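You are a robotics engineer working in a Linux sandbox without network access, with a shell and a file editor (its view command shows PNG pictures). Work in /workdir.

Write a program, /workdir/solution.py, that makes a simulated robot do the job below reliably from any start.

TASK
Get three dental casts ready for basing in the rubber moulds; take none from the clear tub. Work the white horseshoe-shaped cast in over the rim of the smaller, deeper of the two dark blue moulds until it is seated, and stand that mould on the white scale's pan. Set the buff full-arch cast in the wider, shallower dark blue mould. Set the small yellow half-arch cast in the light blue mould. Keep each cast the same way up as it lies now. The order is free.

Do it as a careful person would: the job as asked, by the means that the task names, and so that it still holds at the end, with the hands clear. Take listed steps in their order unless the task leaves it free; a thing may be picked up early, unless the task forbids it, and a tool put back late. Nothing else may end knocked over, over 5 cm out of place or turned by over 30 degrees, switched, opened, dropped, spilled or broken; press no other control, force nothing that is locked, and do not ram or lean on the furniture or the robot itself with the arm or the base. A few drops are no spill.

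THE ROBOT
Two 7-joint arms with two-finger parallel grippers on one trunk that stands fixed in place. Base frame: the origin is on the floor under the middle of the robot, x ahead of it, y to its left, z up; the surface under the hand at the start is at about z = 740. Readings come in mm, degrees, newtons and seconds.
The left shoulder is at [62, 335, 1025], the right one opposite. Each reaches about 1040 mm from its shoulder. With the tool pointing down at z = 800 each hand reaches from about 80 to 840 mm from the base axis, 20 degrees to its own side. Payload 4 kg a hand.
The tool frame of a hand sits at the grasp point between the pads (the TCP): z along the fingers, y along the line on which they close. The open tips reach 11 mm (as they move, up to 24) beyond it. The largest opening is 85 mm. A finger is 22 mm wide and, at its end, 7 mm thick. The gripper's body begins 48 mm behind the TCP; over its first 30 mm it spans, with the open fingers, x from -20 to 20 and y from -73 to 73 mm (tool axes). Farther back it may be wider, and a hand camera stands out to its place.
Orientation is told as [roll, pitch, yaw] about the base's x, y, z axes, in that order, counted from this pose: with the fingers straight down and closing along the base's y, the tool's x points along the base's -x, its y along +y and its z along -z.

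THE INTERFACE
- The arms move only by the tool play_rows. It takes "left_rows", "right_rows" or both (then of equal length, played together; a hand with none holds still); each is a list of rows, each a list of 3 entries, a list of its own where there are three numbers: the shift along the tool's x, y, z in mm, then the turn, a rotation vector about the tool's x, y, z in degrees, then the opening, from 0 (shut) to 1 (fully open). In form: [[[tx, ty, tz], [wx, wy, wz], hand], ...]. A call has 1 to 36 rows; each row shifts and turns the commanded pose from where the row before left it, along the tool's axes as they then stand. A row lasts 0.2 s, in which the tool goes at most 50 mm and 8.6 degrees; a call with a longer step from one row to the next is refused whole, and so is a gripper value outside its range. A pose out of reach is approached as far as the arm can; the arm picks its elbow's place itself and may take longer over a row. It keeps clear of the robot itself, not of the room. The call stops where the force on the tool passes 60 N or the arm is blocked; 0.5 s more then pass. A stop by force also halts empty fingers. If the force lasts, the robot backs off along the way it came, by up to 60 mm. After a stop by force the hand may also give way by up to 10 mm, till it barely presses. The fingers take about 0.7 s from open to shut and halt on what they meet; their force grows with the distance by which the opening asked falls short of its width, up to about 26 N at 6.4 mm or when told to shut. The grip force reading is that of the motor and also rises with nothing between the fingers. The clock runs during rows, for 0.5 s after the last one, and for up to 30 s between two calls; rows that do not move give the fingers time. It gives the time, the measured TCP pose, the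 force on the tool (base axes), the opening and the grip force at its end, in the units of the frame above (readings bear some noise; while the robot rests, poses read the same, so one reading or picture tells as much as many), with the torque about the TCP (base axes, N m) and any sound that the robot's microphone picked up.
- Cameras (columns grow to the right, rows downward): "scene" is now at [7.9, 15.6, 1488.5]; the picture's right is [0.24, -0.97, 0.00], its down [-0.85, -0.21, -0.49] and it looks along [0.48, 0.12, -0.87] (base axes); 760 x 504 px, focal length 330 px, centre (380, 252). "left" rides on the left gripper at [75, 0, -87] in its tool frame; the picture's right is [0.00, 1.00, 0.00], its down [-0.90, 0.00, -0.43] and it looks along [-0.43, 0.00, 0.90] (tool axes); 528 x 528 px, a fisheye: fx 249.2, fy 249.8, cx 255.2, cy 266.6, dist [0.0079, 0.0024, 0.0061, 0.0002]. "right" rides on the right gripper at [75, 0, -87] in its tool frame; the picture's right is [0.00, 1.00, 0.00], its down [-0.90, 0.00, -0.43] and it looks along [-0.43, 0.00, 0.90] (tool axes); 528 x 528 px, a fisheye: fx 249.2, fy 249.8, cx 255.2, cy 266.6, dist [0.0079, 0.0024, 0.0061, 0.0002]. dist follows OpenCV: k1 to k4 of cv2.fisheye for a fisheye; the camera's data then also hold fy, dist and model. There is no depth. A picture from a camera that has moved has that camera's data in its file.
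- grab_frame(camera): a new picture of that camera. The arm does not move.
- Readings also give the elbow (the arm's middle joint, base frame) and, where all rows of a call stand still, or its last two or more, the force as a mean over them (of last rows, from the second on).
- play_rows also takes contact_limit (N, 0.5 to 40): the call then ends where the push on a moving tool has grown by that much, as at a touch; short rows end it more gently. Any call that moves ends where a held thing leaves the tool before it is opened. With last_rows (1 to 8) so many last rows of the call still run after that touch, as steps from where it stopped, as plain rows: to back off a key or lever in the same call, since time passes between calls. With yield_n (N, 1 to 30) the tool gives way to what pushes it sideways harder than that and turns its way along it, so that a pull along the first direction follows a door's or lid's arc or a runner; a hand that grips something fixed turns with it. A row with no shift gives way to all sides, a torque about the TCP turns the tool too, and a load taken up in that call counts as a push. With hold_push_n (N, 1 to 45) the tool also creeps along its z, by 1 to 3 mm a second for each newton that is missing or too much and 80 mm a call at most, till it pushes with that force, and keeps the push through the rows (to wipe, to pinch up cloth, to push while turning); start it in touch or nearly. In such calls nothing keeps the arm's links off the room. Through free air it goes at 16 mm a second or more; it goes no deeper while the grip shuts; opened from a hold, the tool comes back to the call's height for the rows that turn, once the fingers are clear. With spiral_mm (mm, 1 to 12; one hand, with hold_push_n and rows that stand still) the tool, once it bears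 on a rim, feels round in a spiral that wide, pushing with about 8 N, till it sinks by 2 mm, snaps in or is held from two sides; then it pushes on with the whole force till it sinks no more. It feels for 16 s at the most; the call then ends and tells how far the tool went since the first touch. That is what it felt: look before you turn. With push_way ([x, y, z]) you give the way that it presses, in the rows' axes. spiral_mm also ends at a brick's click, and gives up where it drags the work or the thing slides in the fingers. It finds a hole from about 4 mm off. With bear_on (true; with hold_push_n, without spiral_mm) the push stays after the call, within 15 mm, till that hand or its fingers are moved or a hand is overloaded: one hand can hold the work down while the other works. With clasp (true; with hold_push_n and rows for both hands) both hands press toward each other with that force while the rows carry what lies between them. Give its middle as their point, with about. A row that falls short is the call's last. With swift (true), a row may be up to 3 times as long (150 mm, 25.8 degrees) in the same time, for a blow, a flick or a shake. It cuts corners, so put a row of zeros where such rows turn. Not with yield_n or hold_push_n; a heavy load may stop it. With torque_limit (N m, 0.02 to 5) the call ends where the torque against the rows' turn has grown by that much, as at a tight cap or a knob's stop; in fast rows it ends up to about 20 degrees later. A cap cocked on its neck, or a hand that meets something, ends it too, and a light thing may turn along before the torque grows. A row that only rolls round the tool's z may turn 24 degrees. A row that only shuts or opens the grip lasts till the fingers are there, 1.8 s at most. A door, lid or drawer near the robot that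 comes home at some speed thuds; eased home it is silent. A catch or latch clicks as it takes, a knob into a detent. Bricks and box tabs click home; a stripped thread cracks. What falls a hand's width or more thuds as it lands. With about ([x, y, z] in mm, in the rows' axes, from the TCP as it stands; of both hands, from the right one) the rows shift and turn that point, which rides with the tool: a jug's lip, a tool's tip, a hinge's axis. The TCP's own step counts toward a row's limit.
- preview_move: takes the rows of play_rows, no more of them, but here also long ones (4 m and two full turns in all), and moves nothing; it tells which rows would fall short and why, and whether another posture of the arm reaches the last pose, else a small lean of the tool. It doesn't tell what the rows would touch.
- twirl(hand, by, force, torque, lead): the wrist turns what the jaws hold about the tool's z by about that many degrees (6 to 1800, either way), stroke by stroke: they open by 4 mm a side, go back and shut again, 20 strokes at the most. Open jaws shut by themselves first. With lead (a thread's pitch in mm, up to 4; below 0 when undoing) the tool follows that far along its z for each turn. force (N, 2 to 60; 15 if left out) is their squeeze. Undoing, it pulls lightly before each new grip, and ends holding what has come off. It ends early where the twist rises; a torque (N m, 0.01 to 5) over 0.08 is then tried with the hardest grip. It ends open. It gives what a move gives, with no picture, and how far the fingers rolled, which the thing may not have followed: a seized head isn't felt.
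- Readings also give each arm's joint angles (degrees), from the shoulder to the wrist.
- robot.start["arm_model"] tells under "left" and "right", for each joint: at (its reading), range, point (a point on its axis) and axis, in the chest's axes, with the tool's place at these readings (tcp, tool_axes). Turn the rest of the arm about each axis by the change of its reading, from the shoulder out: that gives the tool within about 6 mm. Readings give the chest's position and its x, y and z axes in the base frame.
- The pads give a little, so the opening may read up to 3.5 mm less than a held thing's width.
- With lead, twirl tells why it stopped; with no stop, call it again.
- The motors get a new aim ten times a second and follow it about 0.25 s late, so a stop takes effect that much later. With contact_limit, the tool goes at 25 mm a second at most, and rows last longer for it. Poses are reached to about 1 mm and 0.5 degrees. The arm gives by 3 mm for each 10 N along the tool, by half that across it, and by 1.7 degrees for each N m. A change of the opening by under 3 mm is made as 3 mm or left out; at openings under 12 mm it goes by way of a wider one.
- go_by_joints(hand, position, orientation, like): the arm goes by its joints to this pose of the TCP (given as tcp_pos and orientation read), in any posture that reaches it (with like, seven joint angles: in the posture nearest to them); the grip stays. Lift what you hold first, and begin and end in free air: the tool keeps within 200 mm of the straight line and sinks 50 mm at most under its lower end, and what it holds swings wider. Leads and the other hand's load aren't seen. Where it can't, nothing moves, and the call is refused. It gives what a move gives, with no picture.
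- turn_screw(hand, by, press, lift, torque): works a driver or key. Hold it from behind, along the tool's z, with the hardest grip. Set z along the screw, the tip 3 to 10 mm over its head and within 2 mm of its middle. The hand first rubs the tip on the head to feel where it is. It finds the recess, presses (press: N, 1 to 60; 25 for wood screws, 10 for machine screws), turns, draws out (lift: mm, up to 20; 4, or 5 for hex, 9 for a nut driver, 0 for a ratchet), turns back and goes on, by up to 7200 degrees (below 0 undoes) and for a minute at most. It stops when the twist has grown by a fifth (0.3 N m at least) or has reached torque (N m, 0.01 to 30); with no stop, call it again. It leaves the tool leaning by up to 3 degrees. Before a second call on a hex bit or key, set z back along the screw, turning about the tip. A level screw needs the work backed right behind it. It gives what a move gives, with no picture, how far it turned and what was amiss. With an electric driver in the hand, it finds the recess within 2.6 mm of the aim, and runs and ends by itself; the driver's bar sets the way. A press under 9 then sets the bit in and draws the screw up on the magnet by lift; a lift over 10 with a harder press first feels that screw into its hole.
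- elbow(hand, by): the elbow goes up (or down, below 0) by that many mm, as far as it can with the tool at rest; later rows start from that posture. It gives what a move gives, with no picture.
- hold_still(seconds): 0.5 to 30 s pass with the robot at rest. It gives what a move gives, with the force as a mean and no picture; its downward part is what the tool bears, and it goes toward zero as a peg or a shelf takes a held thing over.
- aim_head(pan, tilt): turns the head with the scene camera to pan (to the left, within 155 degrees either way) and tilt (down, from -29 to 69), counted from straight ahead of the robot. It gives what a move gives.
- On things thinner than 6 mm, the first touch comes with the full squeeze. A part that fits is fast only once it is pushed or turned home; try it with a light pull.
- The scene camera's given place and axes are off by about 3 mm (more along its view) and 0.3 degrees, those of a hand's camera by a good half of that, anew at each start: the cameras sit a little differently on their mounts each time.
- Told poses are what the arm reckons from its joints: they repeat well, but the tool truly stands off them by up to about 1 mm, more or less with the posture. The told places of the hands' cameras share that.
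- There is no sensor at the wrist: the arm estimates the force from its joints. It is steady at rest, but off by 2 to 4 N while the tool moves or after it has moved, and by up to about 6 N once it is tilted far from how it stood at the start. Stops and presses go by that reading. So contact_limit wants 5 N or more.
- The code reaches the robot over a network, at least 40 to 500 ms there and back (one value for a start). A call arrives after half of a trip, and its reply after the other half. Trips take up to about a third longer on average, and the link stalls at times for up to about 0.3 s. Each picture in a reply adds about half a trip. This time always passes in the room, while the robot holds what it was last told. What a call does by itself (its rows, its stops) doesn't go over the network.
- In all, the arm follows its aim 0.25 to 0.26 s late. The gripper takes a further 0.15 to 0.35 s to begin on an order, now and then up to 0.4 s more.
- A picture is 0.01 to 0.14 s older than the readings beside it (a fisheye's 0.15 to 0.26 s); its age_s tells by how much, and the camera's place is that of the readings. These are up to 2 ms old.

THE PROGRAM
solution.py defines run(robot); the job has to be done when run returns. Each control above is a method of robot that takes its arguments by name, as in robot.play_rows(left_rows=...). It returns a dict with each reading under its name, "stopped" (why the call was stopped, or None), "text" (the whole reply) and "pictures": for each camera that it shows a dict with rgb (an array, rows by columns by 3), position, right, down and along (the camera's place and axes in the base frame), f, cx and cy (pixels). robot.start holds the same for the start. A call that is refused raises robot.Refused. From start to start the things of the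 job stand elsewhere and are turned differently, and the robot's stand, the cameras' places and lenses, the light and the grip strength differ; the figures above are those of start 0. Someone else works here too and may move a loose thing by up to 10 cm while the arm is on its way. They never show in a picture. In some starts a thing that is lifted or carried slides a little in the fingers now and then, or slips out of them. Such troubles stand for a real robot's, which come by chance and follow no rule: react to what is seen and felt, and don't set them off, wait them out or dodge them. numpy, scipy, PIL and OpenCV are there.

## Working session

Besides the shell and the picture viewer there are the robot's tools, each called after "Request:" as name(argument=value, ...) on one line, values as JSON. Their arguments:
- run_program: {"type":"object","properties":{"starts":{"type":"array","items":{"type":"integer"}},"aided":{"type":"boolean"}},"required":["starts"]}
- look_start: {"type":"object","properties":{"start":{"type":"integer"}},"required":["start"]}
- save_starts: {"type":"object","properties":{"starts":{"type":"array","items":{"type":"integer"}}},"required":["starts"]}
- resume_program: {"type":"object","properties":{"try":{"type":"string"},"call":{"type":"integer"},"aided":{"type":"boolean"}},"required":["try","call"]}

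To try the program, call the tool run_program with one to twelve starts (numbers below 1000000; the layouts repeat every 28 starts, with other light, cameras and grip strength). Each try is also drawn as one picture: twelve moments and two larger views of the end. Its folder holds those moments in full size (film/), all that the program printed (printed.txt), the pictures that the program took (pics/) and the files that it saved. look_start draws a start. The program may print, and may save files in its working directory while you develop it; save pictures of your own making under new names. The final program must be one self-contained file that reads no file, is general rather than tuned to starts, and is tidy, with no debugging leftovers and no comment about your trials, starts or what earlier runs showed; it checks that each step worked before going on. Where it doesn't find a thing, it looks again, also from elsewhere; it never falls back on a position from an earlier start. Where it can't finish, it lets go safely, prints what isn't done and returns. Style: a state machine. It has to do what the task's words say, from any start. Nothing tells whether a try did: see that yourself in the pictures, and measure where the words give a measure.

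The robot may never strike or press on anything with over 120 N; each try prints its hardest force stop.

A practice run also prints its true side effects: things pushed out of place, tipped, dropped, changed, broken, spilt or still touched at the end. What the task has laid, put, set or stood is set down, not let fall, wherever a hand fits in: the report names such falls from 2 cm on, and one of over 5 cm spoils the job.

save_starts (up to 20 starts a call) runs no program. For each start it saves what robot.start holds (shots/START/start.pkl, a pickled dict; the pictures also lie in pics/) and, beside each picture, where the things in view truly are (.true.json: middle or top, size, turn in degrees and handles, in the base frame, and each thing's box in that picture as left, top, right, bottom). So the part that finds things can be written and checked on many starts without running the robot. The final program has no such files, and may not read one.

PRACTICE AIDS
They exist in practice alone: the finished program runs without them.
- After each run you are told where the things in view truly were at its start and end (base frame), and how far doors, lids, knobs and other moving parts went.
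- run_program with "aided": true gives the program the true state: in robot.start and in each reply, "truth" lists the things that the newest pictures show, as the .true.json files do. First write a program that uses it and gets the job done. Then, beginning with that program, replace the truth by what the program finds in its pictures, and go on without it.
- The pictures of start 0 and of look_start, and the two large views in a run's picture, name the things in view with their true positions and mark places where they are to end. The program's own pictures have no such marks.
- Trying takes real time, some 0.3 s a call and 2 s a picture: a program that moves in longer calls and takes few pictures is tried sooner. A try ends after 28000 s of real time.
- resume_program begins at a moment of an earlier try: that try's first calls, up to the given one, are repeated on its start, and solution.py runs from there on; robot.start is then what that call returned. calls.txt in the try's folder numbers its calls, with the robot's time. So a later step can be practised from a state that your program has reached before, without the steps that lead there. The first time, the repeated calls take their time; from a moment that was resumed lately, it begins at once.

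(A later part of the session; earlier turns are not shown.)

```bash
cd /workdir && cat src/g_job.py
```

```text
# ---------------------------------------------------------------- the state machine

VIEWPOINTS = {'left': [(470, 270, 950, 0, 0), (680, 330, 930, 0, 20), (730, 90, 930, -20, 25)],
              'right': [(430, -80, 950, 30, 0), (680, -110, 930, 20, 20)]}
VIEW_SHIFTS = [(0, 0, 0, 0, 0), (-45, -50, 0, -25, 0), (-20, 45, -15, 20, 0)]


class Job:
    """Each state is a method that does one step, checks it, and returns the next state."""

    MOST_GRIPS, MOST_SETBACKS, MOST_SURVEYS = 12, 20, 26

    def __init__(self, robot):
        self.robot = robot
        self.arms = [Arm(robot, 'left'), Arm(robot, 'right')]
        self.room = Room()
        self.planner = Planner(self.room, self.arms)
        self.count = Counter()
        self.checked = set()    # things seen in their seats from close by
        self.dropped = set()    # things given up on
        self.changed = False    # whether anything was handled since the last survey
        self.task = self.move = self.arm = self.grip = self.taken_at = None

    def run(self):
        state = self.start
        while state:
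            try:
                state = state()
            except (Setback, self.robot.Refused) as trouble:
                print('Setback:', trouble)
                self.count['setbacks'] += 1
                state = self.recover if self.count['setbacks'] <= self.MOST_SETBACKS + 3 else self.report

    # -- helpers

    def done(self, task):
        return task.thing in self.checked and self.room.in_place(task)

    def travel(self, goal):
        held = (self.grip.thing,) if self.grip else ()
        self.arm.go(*route(self.arm, goal, self.room.terrain(*held), self.grip), step=30 if held else 42)

    def use(self, arm):
        """Makes this the working arm; the other one rests out of its way."""
        if self.arm not in (None, arm):
            self.travel(self.arm.rest)
            if self.arm.contorted():
                self.arm.home()
        self.arm = arm

    def check_load(self):
        if self.arm.lost or self.arm.width < 0.5 * self.grip.width:
            raise Setback(f'the {self.grip.thing.name} is not in the hand')

    def measure_load(self, photo):
        """Follows the load if it has slid in the fingers. Gives the photo without it."""
        self.check_load()
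        grip, expected = self.grip, self.grip.thing_at(self.arm.pose)
        pose, score = locate(grip.thing, [photo], expected, 14, 30, free_height=True)
        slide = relative(expected, pose)
        if score > 1.5 * grip.thing.least_score and (np.linalg.norm(slide[:3]) > 2.5 or abs(slide[3]) > 4):
            grip.local = relative(self.arm.pose, pose)
        elif score < grip.thing.least_score and abs(self.arm.width - grip.width) > 4:
            raise Setback(f'the {grip.thing.name} does not sit well in the hand')
        return photo.without(grip.thing.placed(grip.thing_at(self.arm.pose)))

    # -- states

    def start(self):
        for arm in reversed(self.arms):
            arm.home()
        return self.survey

    def survey(self):
        """Photographs the bench with all three cameras, each time from a little elsewhere."""
        self.use(None)
        shift = np.array(VIEW_SHIFTS[self.count['surveys'] % len(VIEW_SHIFTS)], float)
        self.count['surveys'] += 1
        self.robot.aim_head(pan=8.0, tilt=52.0)
        photos = [Photo(self.robot.grab_frame(camera='scene')['pictures']['scene']), self.arms[0].photo()]
        for arm in self.arms:
            self.arm = arm
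            for viewpoint in VIEWPOINTS[arm.side]:
                arm.go(viewpoint + shift)
                photos.append(arm.photo())
            arm.go(arm.rest)
        self.arm = None
        self.room.study(photos)
        self.changed = False
        return self.choose

    def choose(self):
        """Picks the next open task and plans a move for it."""
        waiting = [task for task in TASKS if not self.done(task) and task.thing not in self.dropped]
        for task in waiting:
            if not {task.thing, task.target} <= set(self.room.poses):
                continue
            if task.thing is DEEP and any(other.target is DEEP for other in waiting):
                continue
            self.task = task
            if self.room.in_place(task):
                return self.verify
            self.move = self.planner.plan(task)
            if self.move and self.count[task.thing] < self.MOST_GRIPS:
                return self.approach
            self.dropped.add(task.thing)
            return self.choose
        if waiting and not self.changed:
            self.count['searches'] += 1
        look_again = self.changed or (waiting and self.count['searches'] <= 4)
        return self.survey if look_again and self.count['surveys'] < self.MOST_SURVEYS else self.finish

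    def approach(self):
        """Hovers over the thing and measures it, till the hand stands where the plan wants it."""
        for _ in range(6):
            grip = self.move.grip
            self.use(grip.arm)
            self.arm.set_opening(grip.hold.opening)
            expected = self.room.poses[grip.thing]
            self.travel(raised(grip.hand_for(expected), HOVER))
            if not self.room.spot(grip.thing, self.arm.photo()):
                self.room.ruled_out.append((grip.thing, expected))
                raise Setback(f'the {grip.thing.name} is not where it was seen')
            offset = relative(expected, self.room.poses[grip.thing])
            if np.hypot(*offset[:2]) < 8 and abs(offset[3]) < 8:
                return self.grasp
            if self.room.in_place(self.task):
                return self.verify
            self.move = self.planner.plan(self.task, self.arm)
            if not self.move:
                break
        raise Setback('found no steady way to the next grip')

    def grasp(self):
        """Closes on the thing, notes how it sits in the fingers, and lifts it."""
        grip, arm, room = self.move.grip, self.arm, self.room
        thing, hold = grip.thing, grip.hold
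        hand, askew = grip.hand_for(room.poses[thing]), bool(room.props(thing))
        hollow = thing is DEEP and not room.riders(DEEP)
        self.count[self.task.thing] += 1
        self.changed = True
        arm.go(raised(hand, HOVER), raised(hand, thing.height - hold.low + (22 if askew else 6)), step=15)
        down = arm.feel(hand, 9) < 3.5
        if down or askew:
            arm.set_opening(hold.width - 10 if hollow else 0)
        if arm.opening == hold.opening or arm.width < (8 if askew else hold.width - 12):
            arm.set_opening(hold.opening)
            arm.go(raised(hand, HOVER), step=15)
            self.planner.misses.update([hold, (hold, grip.tilt)])
            return self.refind
        self.grip, self.taken_at, grip.width = grip, arm.pose, arm.width
        self.checked.discard(thing)
        pose, score = locate(thing, [arm.photo()], room.poses[thing], 10, 20)
        grip.local = relative(arm.pose, pose if score > 1.5 * thing.least_score else room.poses[thing])
        arm.go(raised(hand, HOVER), step=12)
        self.check_load()
        return self.carry

    def refind(self):
        """Finds the thing again under the hand, before the next move is planned."""
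        thing = self.move.grip.thing
        if not self.room.spot(thing, self.arm.photo()):
            raise Setback(f'the {thing.name} is not where the hand left it')
        return self.choose

    def carry(self):
        """Brings the load next to its target, measures both in one photo, and lines them up."""
        grip, arm, target = self.grip, self.arm, self.move.target
        for _ in range(5):
            over = raised(grip.hand_for(self.move.seat), BENCH + HOVER - self.move.seat[2])
            if target is None:
                self.travel(over)
                self.measure_load(arm.photo())
                return self.lower
            expected = self.room.poses[target]
            if target is SCALE:
                self.travel(over)
                self.room.spot(target, self.measure_load(arm.photo()))
            elif not any(self.sight(target, raised(over, lift)) for lift in (0, 60)):
                raise Setback(f'the {target.name} is not where it was seen')
            seats = [(seat, cost + abs(wrap(seat[3] - self.move.seat[3])) / 10)
                     for seat, cost in seats_of(self.task, self.room.poses[target])]
            self.move = best_seat(grip, target, seats, self.room.terrain(grip.thing, target), 80.0)
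            if not self.move.grip:
                break
            if gap(expected, self.room.poses[target]) < 20:
                return self.lower
        raise Setback(f'this grip cannot set the {grip.thing.name} in place')

    def sight(self, mould, over):
        """Measures the mould from a pose in which the camera sees it past the load."""
        grip, terrain, options = self.grip, self.room.terrain(self.grip.thing), []
        for back, swerve, lift in itertools.product((95, 65, 30, 0), (0, 35, -35), (0, 25, 50)):
            pose = raised(over, lift)
            pose[:2] = self.room.poses[mould][:2] - back * unit(over[3] + swerve)
            cost = (95 - back) / 30 + abs(swerve) / 35 + lift / 8 + self.arm.strain(pose) / 2
            cost += terrain.clash(grip.points(pose)) + 2 * terrain.covers(grip.thing.hull(grip.thing_at(pose)))
            options.append((cost, pose))
        self.travel(min(options, key=lambda option: option[0])[1])
        return self.room.spot(mould, self.measure_load(self.arm.photo()))

    def lower(self):
        """Sets the load down by touch and lets go."""
        grip, arm, target, seat = self.grip, self.arm, self.move.target, self.move.seat
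        clear = 12.0 + (target.height - target.floor if target else 0)
        if target in MOULDS:
            self.travel(raised(grip.hand_for(seat), max(clear, 32)))
            expected = self.room.poses[target]
            pose, score = locate(target, [self.measure_load(arm.photo())], expected, 12, 15)
            if score < 0.8 * target.least_score or gap(pose, expected) > 5:
                return self.again(f'the {target.name} does not stay in place')
        hand, lowest = grip.hand_for(seat), grip.lowest(target)
        arm.go(raised(hand, max(clear, 24)), raised(hand, clear - 4), step=10)
        short = arm.feel(raised(hand, lowest), 7) + min(lowest, 0)
        self.check_load()
        if short > 8 and target:
            arm.go(raised(hand, clear + 8), step=12)
            return self.again(f'the {grip.thing.name} meets something before its seat')
        self.let_go(seat)
        return self.verify if target else self.refind

    def again(self, why):
        self.count['aims', self.grip] += 1
        if self.count['aims', self.grip] > 3:
            raise Setback(why)
        return self.carry

    def let_go(self, pose):
        grip, self.grip = self.grip, None
        self.arm.set_opening(self.arm.width + 8)
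        self.room.shift(grip.thing, pose)
        self.arm.go(raised(self.arm.pose, HOVER), step=10)

    def verify(self):
        """Looks from close by whether the thing sits in its seat."""
        task, room = self.task, self.room
        if self.arm is None or gap(self.arm.pose, room.poses[task.thing]) > 60:
            self.stand_over(task.thing)
        photo = self.arm.photo()
        room.spot(task.target, photo)
        inside = task.thing is WHITE and room.spot_inside(task, [photo])
        if not inside and not room.spot(task.thing, photo):
            raise Setback(f'the {task.thing.name} is not seen where it was set')
        if not room.in_place(task):
            return self.choose
        if task.thing is WHITE:
            return self.press
        self.checked.add(task.thing)
        return self.choose

    def stand_over(self, thing):
        pose, terrain = self.room.poses[thing], self.room.terrain()
        options = []
        for arm, heading, tilt in itertools.product(self.arms, range(-90, 91, 30), TILTS):
            hand = np.array([*pose[:2], pose[2] + 80, heading, tilt])
            options.append((tilt / 20 + arm.strain(hand) + terrain.clash(hand_at(hand, arm.opening)), arm, hand))
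        _, arm, hand = min(options, key=lambda option: option[0])
        self.use(arm)
        self.travel(hand)

    def press(self):
        """Presses the white cast home with the finger tips, on both rows of molars and on the front teeth."""
        room, seated = self.room, True
        terrain = room.terrain(DEEP)
        self.changed = True
        for hold in PRESSES:
            seat = seats_of(self.task, room.poses[DEEP])[0][0]
            grips = [Grip(arm, WHITE, hold, flip, tilt) for arm in self.arms for flip in (0, 180) for tilt in TILTS]
            grip = min(grips, key=lambda grip: grip.tilt / 10 + 5 * (grip.arm is not self.arm)
                       + abs(wrap(grip.hand_for(seat)[3] - self.arm.pose[3])) / 180
                       + standing_cost(grip.arm, grip.hand_for(seat), hold.opening, terrain, np.inf))
            hand = grip.hand_for(seat)
            self.use(grip.arm)
            self.arm.set_opening(hold.opening)
            self.travel(raised(hand, 22))
            for force in (10, 25):
                proud = self.arm.feel(raised(hand, -8), force) - 8
                if proud < 2.5:
                    break
            seated = seated and -5 < proud < 2.5
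            self.arm.go(raised(hand, 22), step=10)
        self.arm.go(raised(hand, HOVER), step=15)
        if not seated:
            self.count[WHITE] += 2
            if self.count[WHITE] >= self.MOST_GRIPS:
                self.dropped.add(WHITE)
            raise Setback('the white cast is not seated')
        self.checked.add(WHITE)
        return self.choose

    def recover(self):
        """Sets down whatever is held, lifts the hand clear, and starts over from a new look at the bench."""
        arm, grip = self.arm, self.grip
        self.changed = True
        if grip and arm.width > 0.5 * grip.width and not arm.lost:
            if self.taken_at is not None:
                spot, self.taken_at = self.taken_at, None
                self.travel(raised(spot, HOVER))
            arm.feel(raised(arm.pose, BENCH - 12 - grip.thing_at(arm.pose)[2]), 7)
            self.let_go(grip.thing_at(arm.pose))
        elif arm:
            self.grip = None
            arm.play(arm.rows([raised(arm.pose, max(BENCH + 90 - arm.tcp[2], 0))], 15))
        if arm and (arm.contorted() or arm.strain(arm.pose) == np.inf or self.room.clutter is None):
            safe = raised(arm.pose, max(950 - arm.tcp[2], 0))
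            safe[0] = min(safe[0], 620)
            arm.play(arm.rows([raised(arm.pose, 40), safe], 30))
            arm.home()
            self.arm = None
        return self.survey if self.count['setbacks'] <= self.MOST_SETBACKS else self.finish

    def finish(self):
        self.use(None)
        return self.report

    def report(self):
        undone = [task for task in TASKS if not self.done(task)]
        for task in undone:
            print(f'Not done: the {task.thing.name} is not set in place on the {task.target.name}.')
        if not undone:
            print('Done: the three casts are in their moulds, and the deep mould stands on the scale.')


def run(robot):
    Job(robot).run()
```

```bash
cd /workdir && cat dev/t4.py dev/sum.py dev/ed.py dev/exp_tail.py; ls shots | head -40; ls shots/0
```

```text
import sys,pickle,glob,time,types,json
exec(open('dev/main.py').read())
TN={WHITE:'white lower cast',BUFF:'buff upper cast',YELLOW:'numbered yellow part cast',DEEP:'medium base former',WIDE:'large base former',LIGHT:'small base former',SCALE:'kitchen scale pan'}
def world(s):
    d=pickle.load(open(f'shots/{s}/start.pkl','rb')); T={}
    for c in ['scene','left','right']:
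        for t in json.load(open(f'shots/{s}/pics/000_{c}.true.json'))['things']: T.setdefault(t['name'],t)
    R=Room(); pan=np.array(T[TN[SCALE]]['top'][:2])
    for sh in TN: t=T[TN[sh]]; R.poses[sh]=np.array([*(pan+turn([0,-104],-90)),740,-90]) if sh is SCALE else np.array([*t['centre'][:2],740,t['yaw']],float)
    R.clutter=np.zeros((520,520),np.float32); R.tub=pan+[60,666]; R.strip=slice(Chart.cells(pan-[252,0])[0],Chart.cells(pan+[318,0])[0]); R.clutter[:,R.strip.stop:]=1000
    for o,r,h in (((182,290),35,90),((277,450),28,135),((60,666),88,70),((-152,593),25,45)): cv2.circle(R.clutter,Chart.cells(pan+o).tolist(),r//2,h,-1)
    rob=types.SimpleNamespace(start=d); return R,[Arm(rob,'left'),Arm(rob,'right')]
def dry(R,arms):
    out=[]
    for task in TASKS:
        for i in range(4):
            if R.in_place(task): break
            t=time.time(); m=plan(R,arms,task)
            if not m: out.append(task.thing.name[:1]+':NONE'); break
            out.append('%s:%s%d/%d=%.0f%s'%(m.grip.thing.name[:1],m.grip.arm.side[0].upper(),m.grip.tilt,m.grip.hold.direction,m.cost,'' if m.target else '~(%.0fs)'%(time.time()-t)))
            R.shift(m.grip.thing,m.seat)
    return ' '.join(out)
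if __name__=='__main__':
    for s in range(28): print(s,dry(*world(s)),flush=True)
import sys,glob,re
# compact digest of logs
for d in sorted(sum((glob.glob('runs/'+a) for a in sys.argv[1:]),[]),key=lambda d:(d[:8],int(d.split('start')[1]))):
    print('==',d)
    for l in open(d+'/log.txt'):
        l=l.rstrip()
        m=re.search(r'\] (-?[\d.]+) err \[(.*)\] tilt (\S+)',l)
        if l.strip().startswith('see'):
            if m:
                e=[float(x) for x in m.group(2).split(',')]
                if abs(e[0])>5 or abs(e[1])>5 or abs(e[2])>6 or abs(e[3])>8 or float(m.group(1))<0.22 or m.group(3) not in ('None','0','1','2','3','4','5','6'): print(l)
            elif float(l.split()[-1])<0.22: print(l)
        elif 'plan' in l: print('  ',re.sub(r'plan \w+ \w+ | cpu.*| cast| mould','',l).strip())
        elif 'study' in l:
            v=re.findall(r':(\w+)',l)
            if any(x=='none' or int(x)>6 for x in v) or 'tub None' in l: print(l)
        elif 'feel' in l:
            f,left=int(l.split()[1]),float(l.split()[3])
            if (f==9 and left>1.5) or (f==7 and left>7) or (f>=10 and not 6<left<10): print(l)
        elif 'route' in l:
            if float(l.split()[2])>7: print(l)
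        elif any(k in l for k in ('!!','finish')): print(l[:150])
def sub(f,a,b,n=1):
    s=open(f).read(); assert s.count(a)>=1,(f,a); s=s.replace(a,b) if n==0 else s.replace(a,b,n); open(f,'w').write(s)
def between(f,a,b,new):
    s=open(f).read(); i=s.index(a); j=s.index(b,i) if b else len(s); open(f,'w').write(s[:i]+new+s[j:])

import time
TN={WHITE:'white lower cast',BUFF:'buff upper cast',YELLOW:'numbered yellow part cast',DEEP:'medium base former',WIDE:'large base former',LIGHT:'small base former'}
out=open('log.txt','w')
def P(*a): print(*[np.round(x,1).tolist() if isinstance(x,np.ndarray) else round(float(x),1) if isinstance(x,(float,np.floating)) else x for x in a],file=out,flush=True)
class X(Job):
    def truth(s,sh):
        for cam in (s.arm.side,'scene'):
            for t in s.robot.grab_frame(camera=cam)['truth']:
                if t['name']==TN[sh]:
                    return np.array([*t['centre'][:2],t['foot_top_z'][0],t['yaw']],float),t['tilt']
        raise Setback('no truth')
    def mv(s,sh,pose):
        for _ in range(3):
            cur=s.room.poses[sh]
            if gap(cur,pose)<25 and abs(wrap(cur[3]-pose[3]))<20: return
            T=s.room.terrain(sh); m=best_move(s.arms,sh,cur,None,[(pose,0)],(T,T),100,s.arm)
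            if not m.grip:
                mid=np.array([*pose[:3],cur[3]+wrap(pose[3]-cur[3])/2]); m=best_move(s.arms,sh,cur,None,[(mid,0)],(T,T),100,s.arm)
            g=m.grip; s.use(g.arm); a=s.arm; a.set_opening(g.hold.opening); h=g.hand_for(cur)
            s.travel(raised(h,HOVER)); a.go(h,step=12); a.set_opening(0); s.grip=g; a.go(raised(h,20),step=12)
            h=g.hand_for(m.seat); s.travel(raised(h,HOVER)); a.go(raised(h,1),step=12); s.let_go(m.seat); s.room.poses[sh]=s.truth(sh)[0]
    def trial(s,arm,sh,hold,flip,tilt):
        g=Grip(arm,sh,hold,flip,tilt); cur=s.room.poses[sh]; h=g.hand_for(cur)
        if max(arm.strain(h),arm.strain(raised(h,30)))>15: P('skip',hold[:5],flip,tilt); return
        s.use(arm); arm.set_opening(hold.opening); s.travel(raised(h,30)); arm.go(raised(h,12),step=12); left=arm.feel(h,9); arm.set_opening(0); w=arm.width
        st=arm.play(arm.rows([raised(h,15)],8)+arm.rows([arm.pose],8)[:0]+arm.still(2)); 
        st=st or arm.play([[[8.,0,0],[0,0,0],0],[[-16.,0,0],[0,0,0],0],[[8.,0,0],[0,0,0],0]]+arm.still(1))
        p,ti=s.truth(sh); e=relative(arm.pose,p)-g.local; e[3]=wrap(e[3])
        P(sh.name[:4],list(hold[:5]),'flip',flip,'tilt',tilt,'left',left,'w',w,arm.width,'moved',e.round().astype(int),'t',ti,'LOST' if st or arm.width<0.6*hold.width else '')
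        arm.feel(raised(h,0.5),7); arm.set_opening(hold.opening); arm.go(raised(h,30),step=12); s.room.poses[sh]=s.truth(sh)[0]
    def touch(s,arm,x,y,hd,tilt,op):
        s.use(arm); arm.set_opening(op); c,sn=unit(tilt); d=tip_reach(op)*c+11*sn; h=np.array([x,y,BENCH+d,hd,tilt])
        s.travel(raised(h,40)); arm.go(raised(h,6),step=12)
        f0=np.array(s.robot.hold_still(seconds=0.5)[arm.side+'_ft_force'])
        r=s.robot.play_rows(**{arm.side+'_rows':arm.rows([raised(h,-8)],1.0)},contact_limit=6); arm.read(r)
        f=np.array(s.robot.hold_still(seconds=0.5)[arm.side+'_ft_force'])
        P('touch',arm.side,x,y,hd,tilt,op,'dz',arm.tcp[2]-h[2],'F',f-f0); arm.go(raised(h,40),step=12)
    def trial2(s,sh,hold,flip,lat,dz=0,tilt=0,arm=None):
        arm=arm or s.arms[0]; g=Grip(arm,sh,hold,flip,tilt); cur=s.room.poses[sh]; h=g.hand_for(cur)
        h[:2]+=turn([0,lat],cur[3]+hold.direction); h[2]+=dz
        if max(arm.strain(h),arm.strain(raised(h,30)))>15: return 'skip'
        s.use(arm); arm.set_opening(hold.opening); s.travel(raised(h,30)); arm.go(h,step=10); arm.set_opening(0); w=arm.width
        loc=relative(h,cur); sw=-30*np.sign(wrap(h[3])); up=raised(h,45)
        st=arm.play(arm.rows([up],12)+arm.still(3)) or arm.play(arm.rows([up+[0,-40,0,sw,0],up],30)+arm.still(12))
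        p,ti=s.truth(sh); e=relative(arm.pose,p)-loc; e[3]=wrap(e[3]); r='%.0f>%.0f %s t%d%s'%(w,arm.width,e.round().astype(int).tolist(),ti,' LOST' if st or arm.width<0.6*hold.width else '')
        if 'LOST' not in r: arm.go(raised(h,12),step=15); arm.feel(raised(h,0.5),7); arm.set_opening(hold.opening)
        else: arm.set_opening(hold.opening)
        arm.go(raised(h,45),step=15); s.room.poses[sh]=s.truth(sh)[0]; return r
    def probe(s,sh,hold,lows):
        arm=s.arms[0]; s.use(arm); res=[]; arm.set_opening(hold.opening)
        for low in lows:
            cur=s.room.poses[sh]
            hs=[Grip(arm,sh,hold._replace(low=low,touch=low+3),f,0).hand_for(cur) for f in (0,180)]; h=min(hs,key=lambda h:abs(wrap(h[3])))
            if gap(h,arm.pose)>8 or abs(wrap(h[3]-arm.pose[3]))>8: arm.go(raised(arm.pose,max(0,800-arm.tcp[2])),step=15); s.travel(raised(h,30))
            arm.go(h,step=12); z=arm.tcp[2]; arm.opening=0; r=robot_.play_rows(left_rows=arm.still(4)); arm.read(r); w=arm.width; dz=arm.tcp[2]-z
            arm.set_opening(hold.opening); p,ti=s.truth(sh); s.room.poses[sh]=p
            res.append('%g: %.1f%s%s'%(low,w,' ^%.1f'%dz if abs(dz)>0.4 else '',' m%.0f/%.0f'%(gap(p,cur),wrap(p[3]-cur[3])) if gap(p,cur)>3 or abs(wrap(p[3]-cur[3]))>3 else ''))
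        arm.go(raised(arm.pose,40),step=15); P(sh.name[:4],list(hold[:3]),' | '.join(res))
0
1
10
11
12
13
14
15
16
17
18
19
2
20
21
22
23
24
25
26
27
3
4
5
6
7
8
9
pics
start.pkl
```

```bash
cd /workdir && sed -i 's/m=plan(R,arms,task)/m=Planner(R,arms).plan(task)/' dev/t4.py && sed -i 's/m=best_move(s.arms,sh,cur,None,\[(pose,0)\],(T,T),100,s.arm)/s.planner.favourite=s.arm; m=s.planner.best_move(sh,cur,None,[(pose,0)],(T,T),100)/; s/m=best_move(s.arms,sh,cur,None,\[(mid,0)\],(T,T),100,s.arm)/m=s.planner.best_move(sh,cur,None,[(mid,0)],(T,T),100)/' dev/exp_tail.py && time python3 dev/t4.py
```

```text
0 y:L0/0=4 b:L18/42=4 w:L0/0=3 d:R0/90=0
1 y:L0/0=1 b:L10/22=1 w:L0/0=5 d:L25/90=2
2 y:R0/0=2 b:L10/-14=1 w:L0/0=2 d:L0/90=0
3 y:L0/0=1 b:L35/22=6 w:L0/0=9~(1s) w:L18/0=3 d:L18/90=3
4 y:L0/0=2 b:L0/-14=0 w:L0/0=4 d:R10/90=1
5 y:L0/0=1 b:L30/130=4 w:L0/0=1 d:R0/90=1
6 y:L0/0=1 b:L10/22=1 w:L0/0=3 d:R0/90=1
7 y:R0/0=2 b:L0/22=0 w:L0/0=2 d:R0/90=0
8 y:L0/0=1 b:L25/-14=4 w:L0/0=1 d:R18/90=2
9 y:L0/0=1 b:L18/22=2 w:L0/0=4 d:R0/90=1
10 y:L0/0=6 b:L30/-14=5 w:L0/0=1 d:R0/90=0
11 y:L10/0=4 b:L25/-14=3 w:L0/0=2 d:L10/90=1
12 y:R0/0=2 b:L18/22=2 w:L0/0=2 d:R0/90=0
13 y:L10/0=5 b:L30/22=55 w:L0/0=1 d:R0/90=0
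14 y:L0/0=1 b:L18/22=2 w:L0/0=1 d:R25/90=3
15 y:L0/0=1 b:L25/22=32 w:L0/90=12~(1s) w:R10/0=3 d:R0/90=0
16 y:L0/0=1 b:L0/130=1 w:L0/0=3 d:R0/90=3
17 y:L0/0=56 b:L25/-14=4 w:L0/0=1 d:R18/90=2
18 y:L0/0=3 b:L25/-14=4 w:L0/0=2 d:L0/90=0
19 y:L0/0=1 b:L0/60=10~(3s) b:R18/22=2 w:L0/0=5 d:L10/90=9
20 y:L0/0=1 b:R10/22=3 w:L10/0=4 d:L18/90=1
21 y:L0/0=1 b:L10/-14=1 w:L0/0=3 d:R0/90=0
22 y:L0/0=1 b:L25/-14=5 w:L0/0=3 d:L18/90=1
23 y:L0/0=3 b:R35/-14=8 w:L0/0=1 d:R0/90=0
24 y:L0/0=1 b:L18/150=2 d:L10/90=9~(1s) w:R0/0=2 d:R0/90=0
25 y:R0/0=6 b:L25/150=3 w:L0/0=1 d:L0/90=0
26 y:L0/0=1 b:L25/150=12~(2s) b:R30/22=4 w:L0/0=1 d:R0/90=0
27 y:L0/0=2 b:L18/150=2 w:L0/0=6 d:L10/90=3
real	0m13.502s
user	0m12.785s
sys	0m0.542s
```

Request:
run_program(starts=[0,3,4,13,15,24], aided=true)

```text
start 0: the program ran to its end; ended at 203 s after 109 calls; force stops 0; side effects: none; picture: runs/019_start0/film.png
truly, at the start (base frame, mm): white lower cast middle [528.0, 259.0, 752.0], turned -88.0 degrees; medium base former middle [535.0, 158.0, 754.0], turned 111.0 degrees; kitchen scale pan top [558.0, -200.0, 758.0], turned -90.0 degrees; buff upper cast middle [623.0, 306.0, 754.0], turned -78.0 degrees; large base former middle [735.0, -20.0, 750.0], turned 105.0 degrees; numbered yellow part cast middle [418.0, 309.0, 751.0], turned -46.0 degrees; small base former middle [372.0, 29.0, 756.0], turned 99.0 degrees; blue impression tray middle [601.0, 472.0, 782.0], turned 139.0 degrees; white cast scrap middle [542.0, 456.0, 767.0], turned -66.0 degrees; yellow cast scrap middle [591.0, 495.0, 784.0], turned -157.0 degrees; yellow cast scrap middle [577.0, 446.0, 774.0], turned -121.0 degrees; yellow cast scrap middle [595.0, 424.0, 778.0], turned -130.0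 degrees; yellow cast scrap middle [572.0, 494.0, 772.0], turned -146.0 degrees; buff cast scrap middle [573.0, 467.0, 765.0], turned -144.0 degrees; clear tub middle [603.0, 466.0, 774.0], turned -147.0 degrees; green putty bite block middle [567.0, 482.0, 754.0], turned -147.0 degrees
truly, at the end (base frame, mm): white lower cast middle [555.0, -201.0, 773.0], turned 90.0 degrees; medium base former middle [558.0, -201.0, 772.0], turned 90.0 degrees; kitchen scale pan top [558.0, -200.0, 758.0], turned -90.0 degrees; buff upper cast middle [733.0, -19.0, 758.0], turned -168.0 degrees; large base former middle [735.0, -20.0, 750.0], turned 105.0 degrees; numbered yellow part cast middle [372.0, 24.0, 755.0], turned 175.0 degrees; small base former middle [370.0, 29.0, 756.0], turned 99.0 degrees; hollow printed model middle [406.0, 393.0, 754.0], turned -90.0 degrees; printed arch model middle [438.0, 512.0, 751.0], turned -90.0 degrees; white cast scrap middle [542.0, 456.0, 767.0], turned -66.0 degrees; collet ring middle [438.0, 644.0, 753.0], turned to 0.0 degrees (shut 0.0, open 60.0); handpiece middle [434.0, 648.0, 753.0], turned 53.0 degrees; yellow cast scrap middle [572.0, 494.0, 772.0], turned -146.0 degrees; yellow cast scrap middle [577.0, 446.0, 774.0], turned -121.0 degrees; yellow cast scrap middle [591.0, 495.0, 784.0], turned -157.0 degrees; blue impression tray middle [601.0, 472.0, 782.0], turned 139.0 degrees
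truly, parts that move: collet ring turns from 0 (shut) to 60 (open) degrees: 0 at the start, 0 to 0 on the way, 0 at the end; kitchen scale tare button slides from 0 (shut) to 2 (open) mm: -0 at the start, -0 to -0 on the way, -0 at the end
Done: the three casts are in their moulds, and the deep mould stands on the scale.

start 3: the program ran to its end; ended at 401 s after 227 calls; force stops 0; side effects: none; picture: runs/019_start3/film.png
truly, at the start (base frame, mm): white lower cast middle [479.0, 309.0, 752.0], turned 54.0 degrees; medium base former middle [791.0, 244.0, 754.0], turned 22.0 degrees; kitchen scale pan top [658.0, -150.0, 758.0], turned -90.0 degrees; buff upper cast middle [729.0, 122.0, 754.0], turned -167.0 degrees; large base former middle [888.0, 21.0, 750.0], turned 73.0 degrees; numbered yellow part cast middle [587.0, 223.0, 751.0], turned 39.0 degrees; small base former middle [603.0, 62.0, 756.0], turned -105.0 degrees; hollow printed model middle [506.0, 443.0, 754.0], turned -90.0 degrees; kitchen scale tare button middle [554.0, -205.0, 759.0], slid to -0.0 (shut 0.0, open 2.0); kitchen scale middle [640.0, -150.0, 749.0], turned -90.0 degrees; white cast scrap middle [642.0, 506.0, 767.0], turned -66.0 degrees; yellow cast scrap middle [695.0, 474.0, 778.0], turned -130.0 degrees; yellow cast scrap middle [678.0, 495.0, 774.0], turned -121.0 degrees; printed arch model middle [538.0, 562.0, 751.0], turned -90.0 degrees; yellow upper cast middle [685.0, 483.0, 757.0], turned 33.0 degrees; blue impression tray middle [701.0, 521.0, 782.0], turned 139.0 degrees
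truly, at the end (base frame, mm): white lower cast middle [660.0, -145.0, 773.0], turned -75.0 degrees; medium base former middle [657.0, -145.0, 772.0], turned -74.0 degrees; kitchen scale pan top [658.0, -150.0, 758.0], turned -90.0 degrees; buff upper cast middle [880.0, 20.0, 758.0], turned 143.0 degrees; large base former middle [888.0, 21.0, 750.0], turned 73.0 degrees; numbered yellow part cast middle [601.0, 66.0, 755.0], turned -31.0 degrees; small base former middle [603.0, 62.0, 756.0], turned -105.0 degrees; hollow printed model middle [506.0, 443.0, 754.0], turned -90.0 degrees; printed arch model middle [538.0, 562.0, 751.0], turned -90.0 degrees; white cast scrap middle [642.0, 506.0, 767.0], turned -66.0 degrees; collet ring middle [538.0, 694.0, 753.0], turned to 0.0 degrees (shut 0.0, open 60.0); handpiece middle [534.0, 698.0, 753.0], turned 53.0 degrees; yellow cast scrap middle [678.0, 495.0, 774.0], turned -121.0 degrees; yellow cast scrap middle [672.0, 544.0, 772.0], turned -146.0 degrees; buff cast scrap middle [674.0, 517.0, 765.0], turned -144.0 degrees; blue impression tray middle [701.0, 521.0, 782.0], turned 139.0 degrees
truly, parts that move: kitchen scale tare button slides from 0 (shut) to 2 (open) mm: -0 at the start, -0 to -0 on the way, -0 at the end; collet ring turns from 0 (shut) to 60 (open) degrees: 0 at the start, 0 to 0 on the way, 0 at the end
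Setback: the left arm was stopped: stopped in row 13 (left hand): the held thing left the tool; the commanded pose is now the measured one
Setback: the left arm was stopped: stopped in row 8 (left hand): the held thing left the tool; the commanded pose is now the measured one
Done: the three casts are in their moulds, and the deep mould stands on the scale.

start 4: the program ran to its end; ended at 1020 s after 418 calls; force stops 0; side effects: none; picture: runs/019_start4/film.png
truly, at the start (base frame, mm): white lower cast middle [572.0, 240.0, 752.0], turned -69.0 degrees; medium base former middle [636.0, 120.0, 754.0], turned 64.0 degrees; kitchen scale pan top [608.0, -200.0, 758.0], turned -90.0 degrees; buff upper cast middle [763.0, 292.0, 754.0], turned -80.0 degrees; large base former middle [578.0, -37.0, 750.0], turned 14.0 degrees; numbered yellow part cast middle [407.0, 124.0, 751.0], turned 49.0 degrees; small base former middle [378.0, -133.0, 756.0], turned 97.0 degrees; hollow printed model middle [456.0, 393.0, 754.0], turned -90.0 degrees; white cast scrap middle [592.0, 456.0, 767.0], turned -66.0 degrees; yellow cast scrap middle [645.0, 424.0, 778.0], turned -130.0 degrees; yellow cast scrap middle [627.0, 446.0, 774.0], turned -121.0 degrees; blue impression tray middle [651.0, 472.0, 782.0], turned 139.0 degrees; yellow upper cast middle [635.0, 433.0, 757.0], turned 33.0 degrees; buff cast scrap middle [623.0, 467.0, 765.0], turned -144.0 degrees; yellow cast scrap middle [641.0, 495.0, 784.0], turned -157.0 degrees; yellow cast scrap middle [622.0, 494.0, 772.0], turned -146.0 degrees
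truly, at the end (base frame, mm): white lower cast middle [572.0, 240.0, 752.0], turned -69.0 degrees; medium base former middle [636.0, 120.0, 754.0], turned 64.0 degrees; kitchen scale pan top [608.0, -200.0, 758.0], turned -90.0 degrees; buff upper cast middle [763.0, 292.0, 754.0], turned -80.0 degrees; large base former middle [578.0, -37.0, 750.0], turned 14.0 degrees; numbered yellow part cast middle [380.0, -135.0, 755.0], turned 163.0 degrees; small base former middle [378.0, -132.0, 756.0], turned 96.0 degrees; hollow printed model middle [456.0, 393.0, 754.0], turned -90.0 degrees; printed arch model middle [488.0, 512.0, 751.0], turned -90.0 degrees; collet ring middle [488.0, 644.0, 753.0], turned to 0.0 degrees (shut 0.0, open 60.0); handpiece middle [484.0, 648.0, 753.0], turned 53.0 degrees; white cast scrap middle [592.0, 456.0, 767.0], turned -66.0 degrees; kitchen scale tare button middle [504.0, -255.0, 759.0], slid to -0.0 (shut 0.0, open 2.0); yellow cast scrap middle [622.0, 494.0, 772.0], turned -146.0 degrees; yellow cast scrap middle [627.0, 446.0, 774.0], turned -121.0 degrees; buff cast scrap middle [623.0, 467.0, 765.0], turned -144.0 degrees
truly, parts that move: collet ring turns from 0 (shut) to 60 (open) degrees: 0 at the start, 0 to 0 on the way, 0 at the end; kitchen scale tare button slides from 0 (shut) to 2 (open) mm: -0 at the start, -0 to -0 on the way, -0 at the end
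the measured one
Setback: the left arm was stopped: stopped in row 15 (left hand): the arm was blocked; the commanded pose is now the measured one
Setback: the left arm was stopped: stopped in row 15 (left hand): the arm was blocked; the commanded pose is now the measured one
Setback: the left arm was stopped: stopped in row 16 (left hand): the arm was blocked (forearm on something outside); the commanded pose is now the measured one
Setback: the left arm was stopped: stopped in row 15 (left hand): the arm was blocked; the commanded pose is now the measured one
Setback: the left arm was stopped: stopped in row 15 (left hand): the arm was blocked; the commanded pose is now the measured one
Setback: the left arm was stopped: stopped in row 16 (left hand): the arm was blocked (forearm on something outside); the commanded pose is now the measured one
Setback: the left arm was stopped: stopped in row 15 (left hand): the arm was blocked; the commanded pose is now the measured one
Setback: the left arm was stopped: stopped in row 15 (left hand): the arm was blocked; the commanded pose is now the measured one
Setback: the left arm was stopped: stopped in row 15 (left hand): the arm was blocked; the commanded pose is now the measured one
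Setback: the left arm was stopped: stopped in row 16 (left hand): the arm was blocked (forearm on something outside); the commanded pose is now the measured one
Setback: the left arm was stopped: stopped in row 15 (left hand): the arm was blocked; the commanded pose is now the measured one
Setback: the left arm was stopped: stopped in row 16 (left hand): the arm was blocked (forearm on something outside); the commanded pose is now the measured one
Setback: the left arm was stopped: stopped in row 15 (left hand): the arm was blocked (forearm on something outside); the commanded pose is now the measured one
Setback: the left arm was stopped: stopped in row 16 (left hand): the arm was blocked (forearm on something outside); the commanded pose is now the measured one
Setback: the left arm was stopped: stopped in row 16 (left hand): the arm was blocked (forearm on something outside); the commanded pose is now the measured one
Setback: the left arm was stopped: stopped in row 16 (left hand): the arm was blocked; the commanded pose is now the measured one
Not done: the buff cast is not set in place on the wide mould.
Not done: the white cast is not set in place on the deep mould.
Not done: the deep mould is not set in place on the scale.

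start 13: the program ran to its end; ended at 197 s after 109 calls; force stops 0; side effects: none; picture: runs/019_start13/film.png
truly, at the start (base frame, mm): white lower cast middle [452.0, 88.0, 752.0], turned 156.0 degrees; medium base former middle [576.0, 98.0, 754.0], turned 154.0 degrees; kitchen scale pan top [558.0, -200.0, 758.0], turned -90.0 degrees; buff upper cast middle [841.0, 88.0, 754.0], turned -97.0 degrees; large base former middle [801.0, -11.0, 750.0], turned 9.0 degrees; numbered yellow part cast middle [363.0, 323.0, 751.0], turned 29.0 degrees; small base former middle [626.0, -39.0, 756.0], turned -95.0 degrees; kitchen scale middle [540.0, -200.0, 749.0], turned -90.0 degrees; kitchen scale tare button middle [454.0, -255.0, 759.0], slid to -0.0 (shut 0.0, open 2.0); hollow printed model middle [406.0, 393.0, 754.0], turned -90.0 degrees; yellow cast scrap middle [595.0, 424.0, 778.0], turned -130.0 degrees; yellow cast scrap middle [578.0, 445.0, 774.0], turned -121.0 degrees; white cast scrap middle [542.0, 456.0, 767.0], turned -66.0 degrees; blue impression tray middle [601.0, 471.0, 782.0], turned 139.0 degrees; yellow upper cast middle [585.0, 433.0, 757.0], turned 33.0 degrees; buff cast scrap middle [574.0, 467.0, 765.0], turned -144.0 degrees
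truly, at the end (base frame, mm): white lower cast middle [556.0, -199.0, 773.0], turned 84.0 degrees; medium base former middle [555.0, -198.0, 772.0], turned 91.0 degrees; kitchen scale pan top [558.0, -200.0, 758.0], turned -90.0 degrees; buff upper cast middle [801.0, -3.0, 758.0], turned -162.0 degrees; large base former middle [801.0, -11.0, 750.0], turned 9.0 degrees; numbered yellow part cast middle [621.0, -35.0, 755.0], turned -20.0 degrees; small base former middle [626.0, -39.0, 756.0], turned -95.0 degrees; hollow printed model middle [406.0, 393.0, 754.0], turned -90.0 degrees; printed arch model middle [438.0, 512.0, 751.0], turned -90.0 degrees; white cast scrap middle [542.0, 456.0, 767.0], turned -66.0 degrees; collet ring middle [438.0, 644.0, 753.0], turned to 0.0 degrees (shut 0.0, open 60.0); handpiece middle [434.0, 648.0, 753.0], turned 53.0 degrees; yellow cast scrap middle [572.0, 494.0, 772.0], turned -146.0 degrees; yellow cast scrap middle [578.0, 445.0, 774.0], turned -121.0 degrees; yellow cast scrap middle [591.0, 494.0, 784.0], turned -157.0 degrees; blue impression tray middle [601.0, 471.0, 782.0], turned 139.0 degrees
truly, parts that move: kitchen scale tare button slides from 0 (shut) to 2 (open) mm: -0 at the start, -0 to -0 on the way, -0 at the end; collet ring turns from 0 (shut) to 60 (open) degrees: 0 at the start, 0 to 0 on the way, 0 at the end
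Done: the three casts are in their moulds, and the deep mould stands on the scale.

start 15: the program ran to its end; ended at 220 s after 124 calls; force stops 0; side effects: none; picture: runs/019_start15/film.png
truly, at the start (base frame, mm): white lower cast middle [650.0, 181.0, 752.0], turned -20.0 degrees; medium base former middle [368.0, 219.0, 754.0], turned 45.0 degrees; kitchen scale pan top [558.0, -150.0, 758.0], turned -90.0 degrees; buff upper cast middle [824.0, 161.0, 754.0], turned 80.0 degrees; large base former middle [538.0, 57.0, 750.0], turned 70.0 degrees; numbered yellow part cast middle [549.0, 258.0, 751.0], turned 97.0 degrees; small base former middle [395.0, 77.0, 756.0], turned -71.0 degrees; yellow cast scrap middle [595.0, 474.0, 778.0], turned -130.0 degrees; yellow cast scrap middle [578.0, 495.0, 774.0], turned -121.0 degrees; white cast scrap middle [542.0, 506.0, 767.0], turned -66.0 degrees; hollow printed model middle [406.0, 443.0, 754.0], turned -90.0 degrees; blue impression tray middle [601.0, 521.0, 782.0], turned 139.0 degrees; yellow upper cast middle [585.0, 483.0, 757.0], turned 33.0 degrees; buff cast scrap middle [574.0, 517.0, 765.0], turned -144.0 degrees; yellow cast scrap middle [591.0, 544.0, 784.0], turned -157.0 degrees; clear tub middle [604.0, 515.0, 774.0], turned -148.0 degrees
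truly, at the end (base frame, mm): white lower cast middle [558.0, -153.0, 773.0], turned 54.0 degrees; medium base former middle [560.0, -155.0, 772.0], turned 54.0 degrees; kitchen scale pan top [558.0, -150.0, 758.0], turned -90.0 degrees; buff upper cast middle [529.0, 56.0, 758.0], turned 101.0 degrees; large base former middle [538.0, 57.0, 750.0], turned 70.0 degrees; numbered yellow part cast middle [394.0, 78.0, 755.0], turned -1.0 degrees; small base former middle [398.0, 76.0, 756.0], turned -70.0 degrees; hollow printed model middle [406.0, 443.0, 754.0], turned -90.0 degrees; printed arch model middle [438.0, 562.0, 751.0], turned -90.0 degrees; white cast scrap middle [542.0, 506.0, 767.0], turned -66.0 degrees; yellow cast scrap middle [578.0, 495.0, 774.0], turned -121.0 degrees; yellow cast scrap middle [572.0, 544.0, 772.0], turned -146.0 degrees; blue impression tray middle [601.0, 521.0, 782.0], turned 139.0 degrees; yellow cast scrap middle [595.0, 474.0, 778.0], turned -130.0 degrees; yellow cast scrap middle [591.0, 544.0, 784.0], turned -157.0 degrees; collet ring middle [438.0, 694.0, 753.0], turned to 0.0 degrees (shut 0.0, open 60.0)
truly, parts that move: kitchen scale tare button slides from 0 (shut) to 2 (open) mm: -0 at the start, -0 to -0 on the way, -0 at the end; collet ring turns from 0 (shut) to 60 (open) degrees: 0 at the start, 0 to 0 on the way, 0 at the end
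Done: the three casts are in their moulds, and the deep mould stands on the scale.

start 24: the program ran to its end; ended at 332 s after 168 calls; force stops 0; side effects: former big2 tipped; former big2 is still touched; picture: runs/019_start24/film.png
truly, at the start (base frame, mm): white lower cast middle [427.0, 234.0, 752.0], turned -109.0 degrees; medium base former middle [743.0, 133.0, 754.0], turned -167.0 degrees; kitchen scale pan top [658.0, -200.0, 758.0], turned -90.0 degrees; buff upper cast middle [856.0, 389.0, 754.0], turned -74.0 degrees; large base former middle [565.0, -36.0, 750.0], turned -20.0 degrees; numbered yellow part cast middle [598.0, 155.0, 751.0], turned 160.0 degrees; small base former middle [448.0, -145.0, 756.0], turned 7.0 degrees; kitchen scale middle [640.0, -200.0, 749.0], turned -90.0 degrees; kitchen scale tare button middle [554.0, -255.0, 759.0], slid to -0.0 (shut 0.0, open 2.0); hollow printed model middle [506.0, 393.0, 754.0], turned -90.0 degrees; white cast scrap middle [642.0, 456.0, 767.0], turned -66.0 degrees; yellow cast scrap middle [695.0, 424.0, 778.0], turned -130.0 degrees; yellow cast scrap middle [677.0, 446.0, 774.0], turned -121.0 degrees; printed arch model middle [538.0, 512.0, 751.0], turned -90.0 degrees; yellow upper cast middle [685.0, 433.0, 757.0], turned 33.0 degrees; blue impression tray middle [701.0, 472.0, 782.0], turned 139.0 degrees
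truly, at the end (base frame, mm): white lower cast middle [424.0, 265.0, 752.0], turned -62.0 degrees; medium base former middle [328.0, -426.0, 991.0], turned 153.0 degrees; kitchen scale pan top [658.0, -200.0, 758.0], turned -90.0 degrees; buff upper cast middle [568.0, -31.0, 758.0], turned 169.0 degrees; large base former middle [565.0, -36.0, 750.0], turned -20.0 degrees; numbered yellow part cast middle [444.0, -147.0, 755.0], turned 78.0 degrees; small base former middle [449.0, -144.0, 756.0], turned 6.0 degrees; hollow printed model middle [506.0, 393.0, 754.0], turned -90.0 degrees; printed arch model middle [538.0, 512.0, 751.0], turned -90.0 degrees; handpiece middle [534.0, 648.0, 753.0], turned 53.0 degrees; collet ring middle [538.0, 644.0, 753.0], turned to 0.0 degrees (shut 0.0, open 60.0); white cast scrap middle [642.0, 456.0, 767.0], turned -66.0 degrees; kitchen scale tare button middle [554.0, -255.0, 759.0], slid to -0.0 (shut 0.0, open 2.0); yellow cast scrap middle [672.0, 494.0, 772.0], turned -146.0 degrees; pink wax rod middle [578.0, 678.0, 742.0], turned -141.0 degrees; yellow cast scrap middle [677.0, 446.0, 774.0], turned -121.0 degrees
truly, parts that move: kitchen scale tare button slides from 0 (shut) to 2 (open) mm: -0 at the start, -0 to -0 on the way, -0 at the end; collet ring turns from 0 (shut) to 60 (open) degrees: 0 at the start, 0 to 0 on the way, 0 at the end
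Setback: the deep mould is not where the hand left it
Setback: the white cast is not in the hand
Not done: the white cast is not set in place on the deep mould.
Not done: the deep mould is not set in place on the scale.
```

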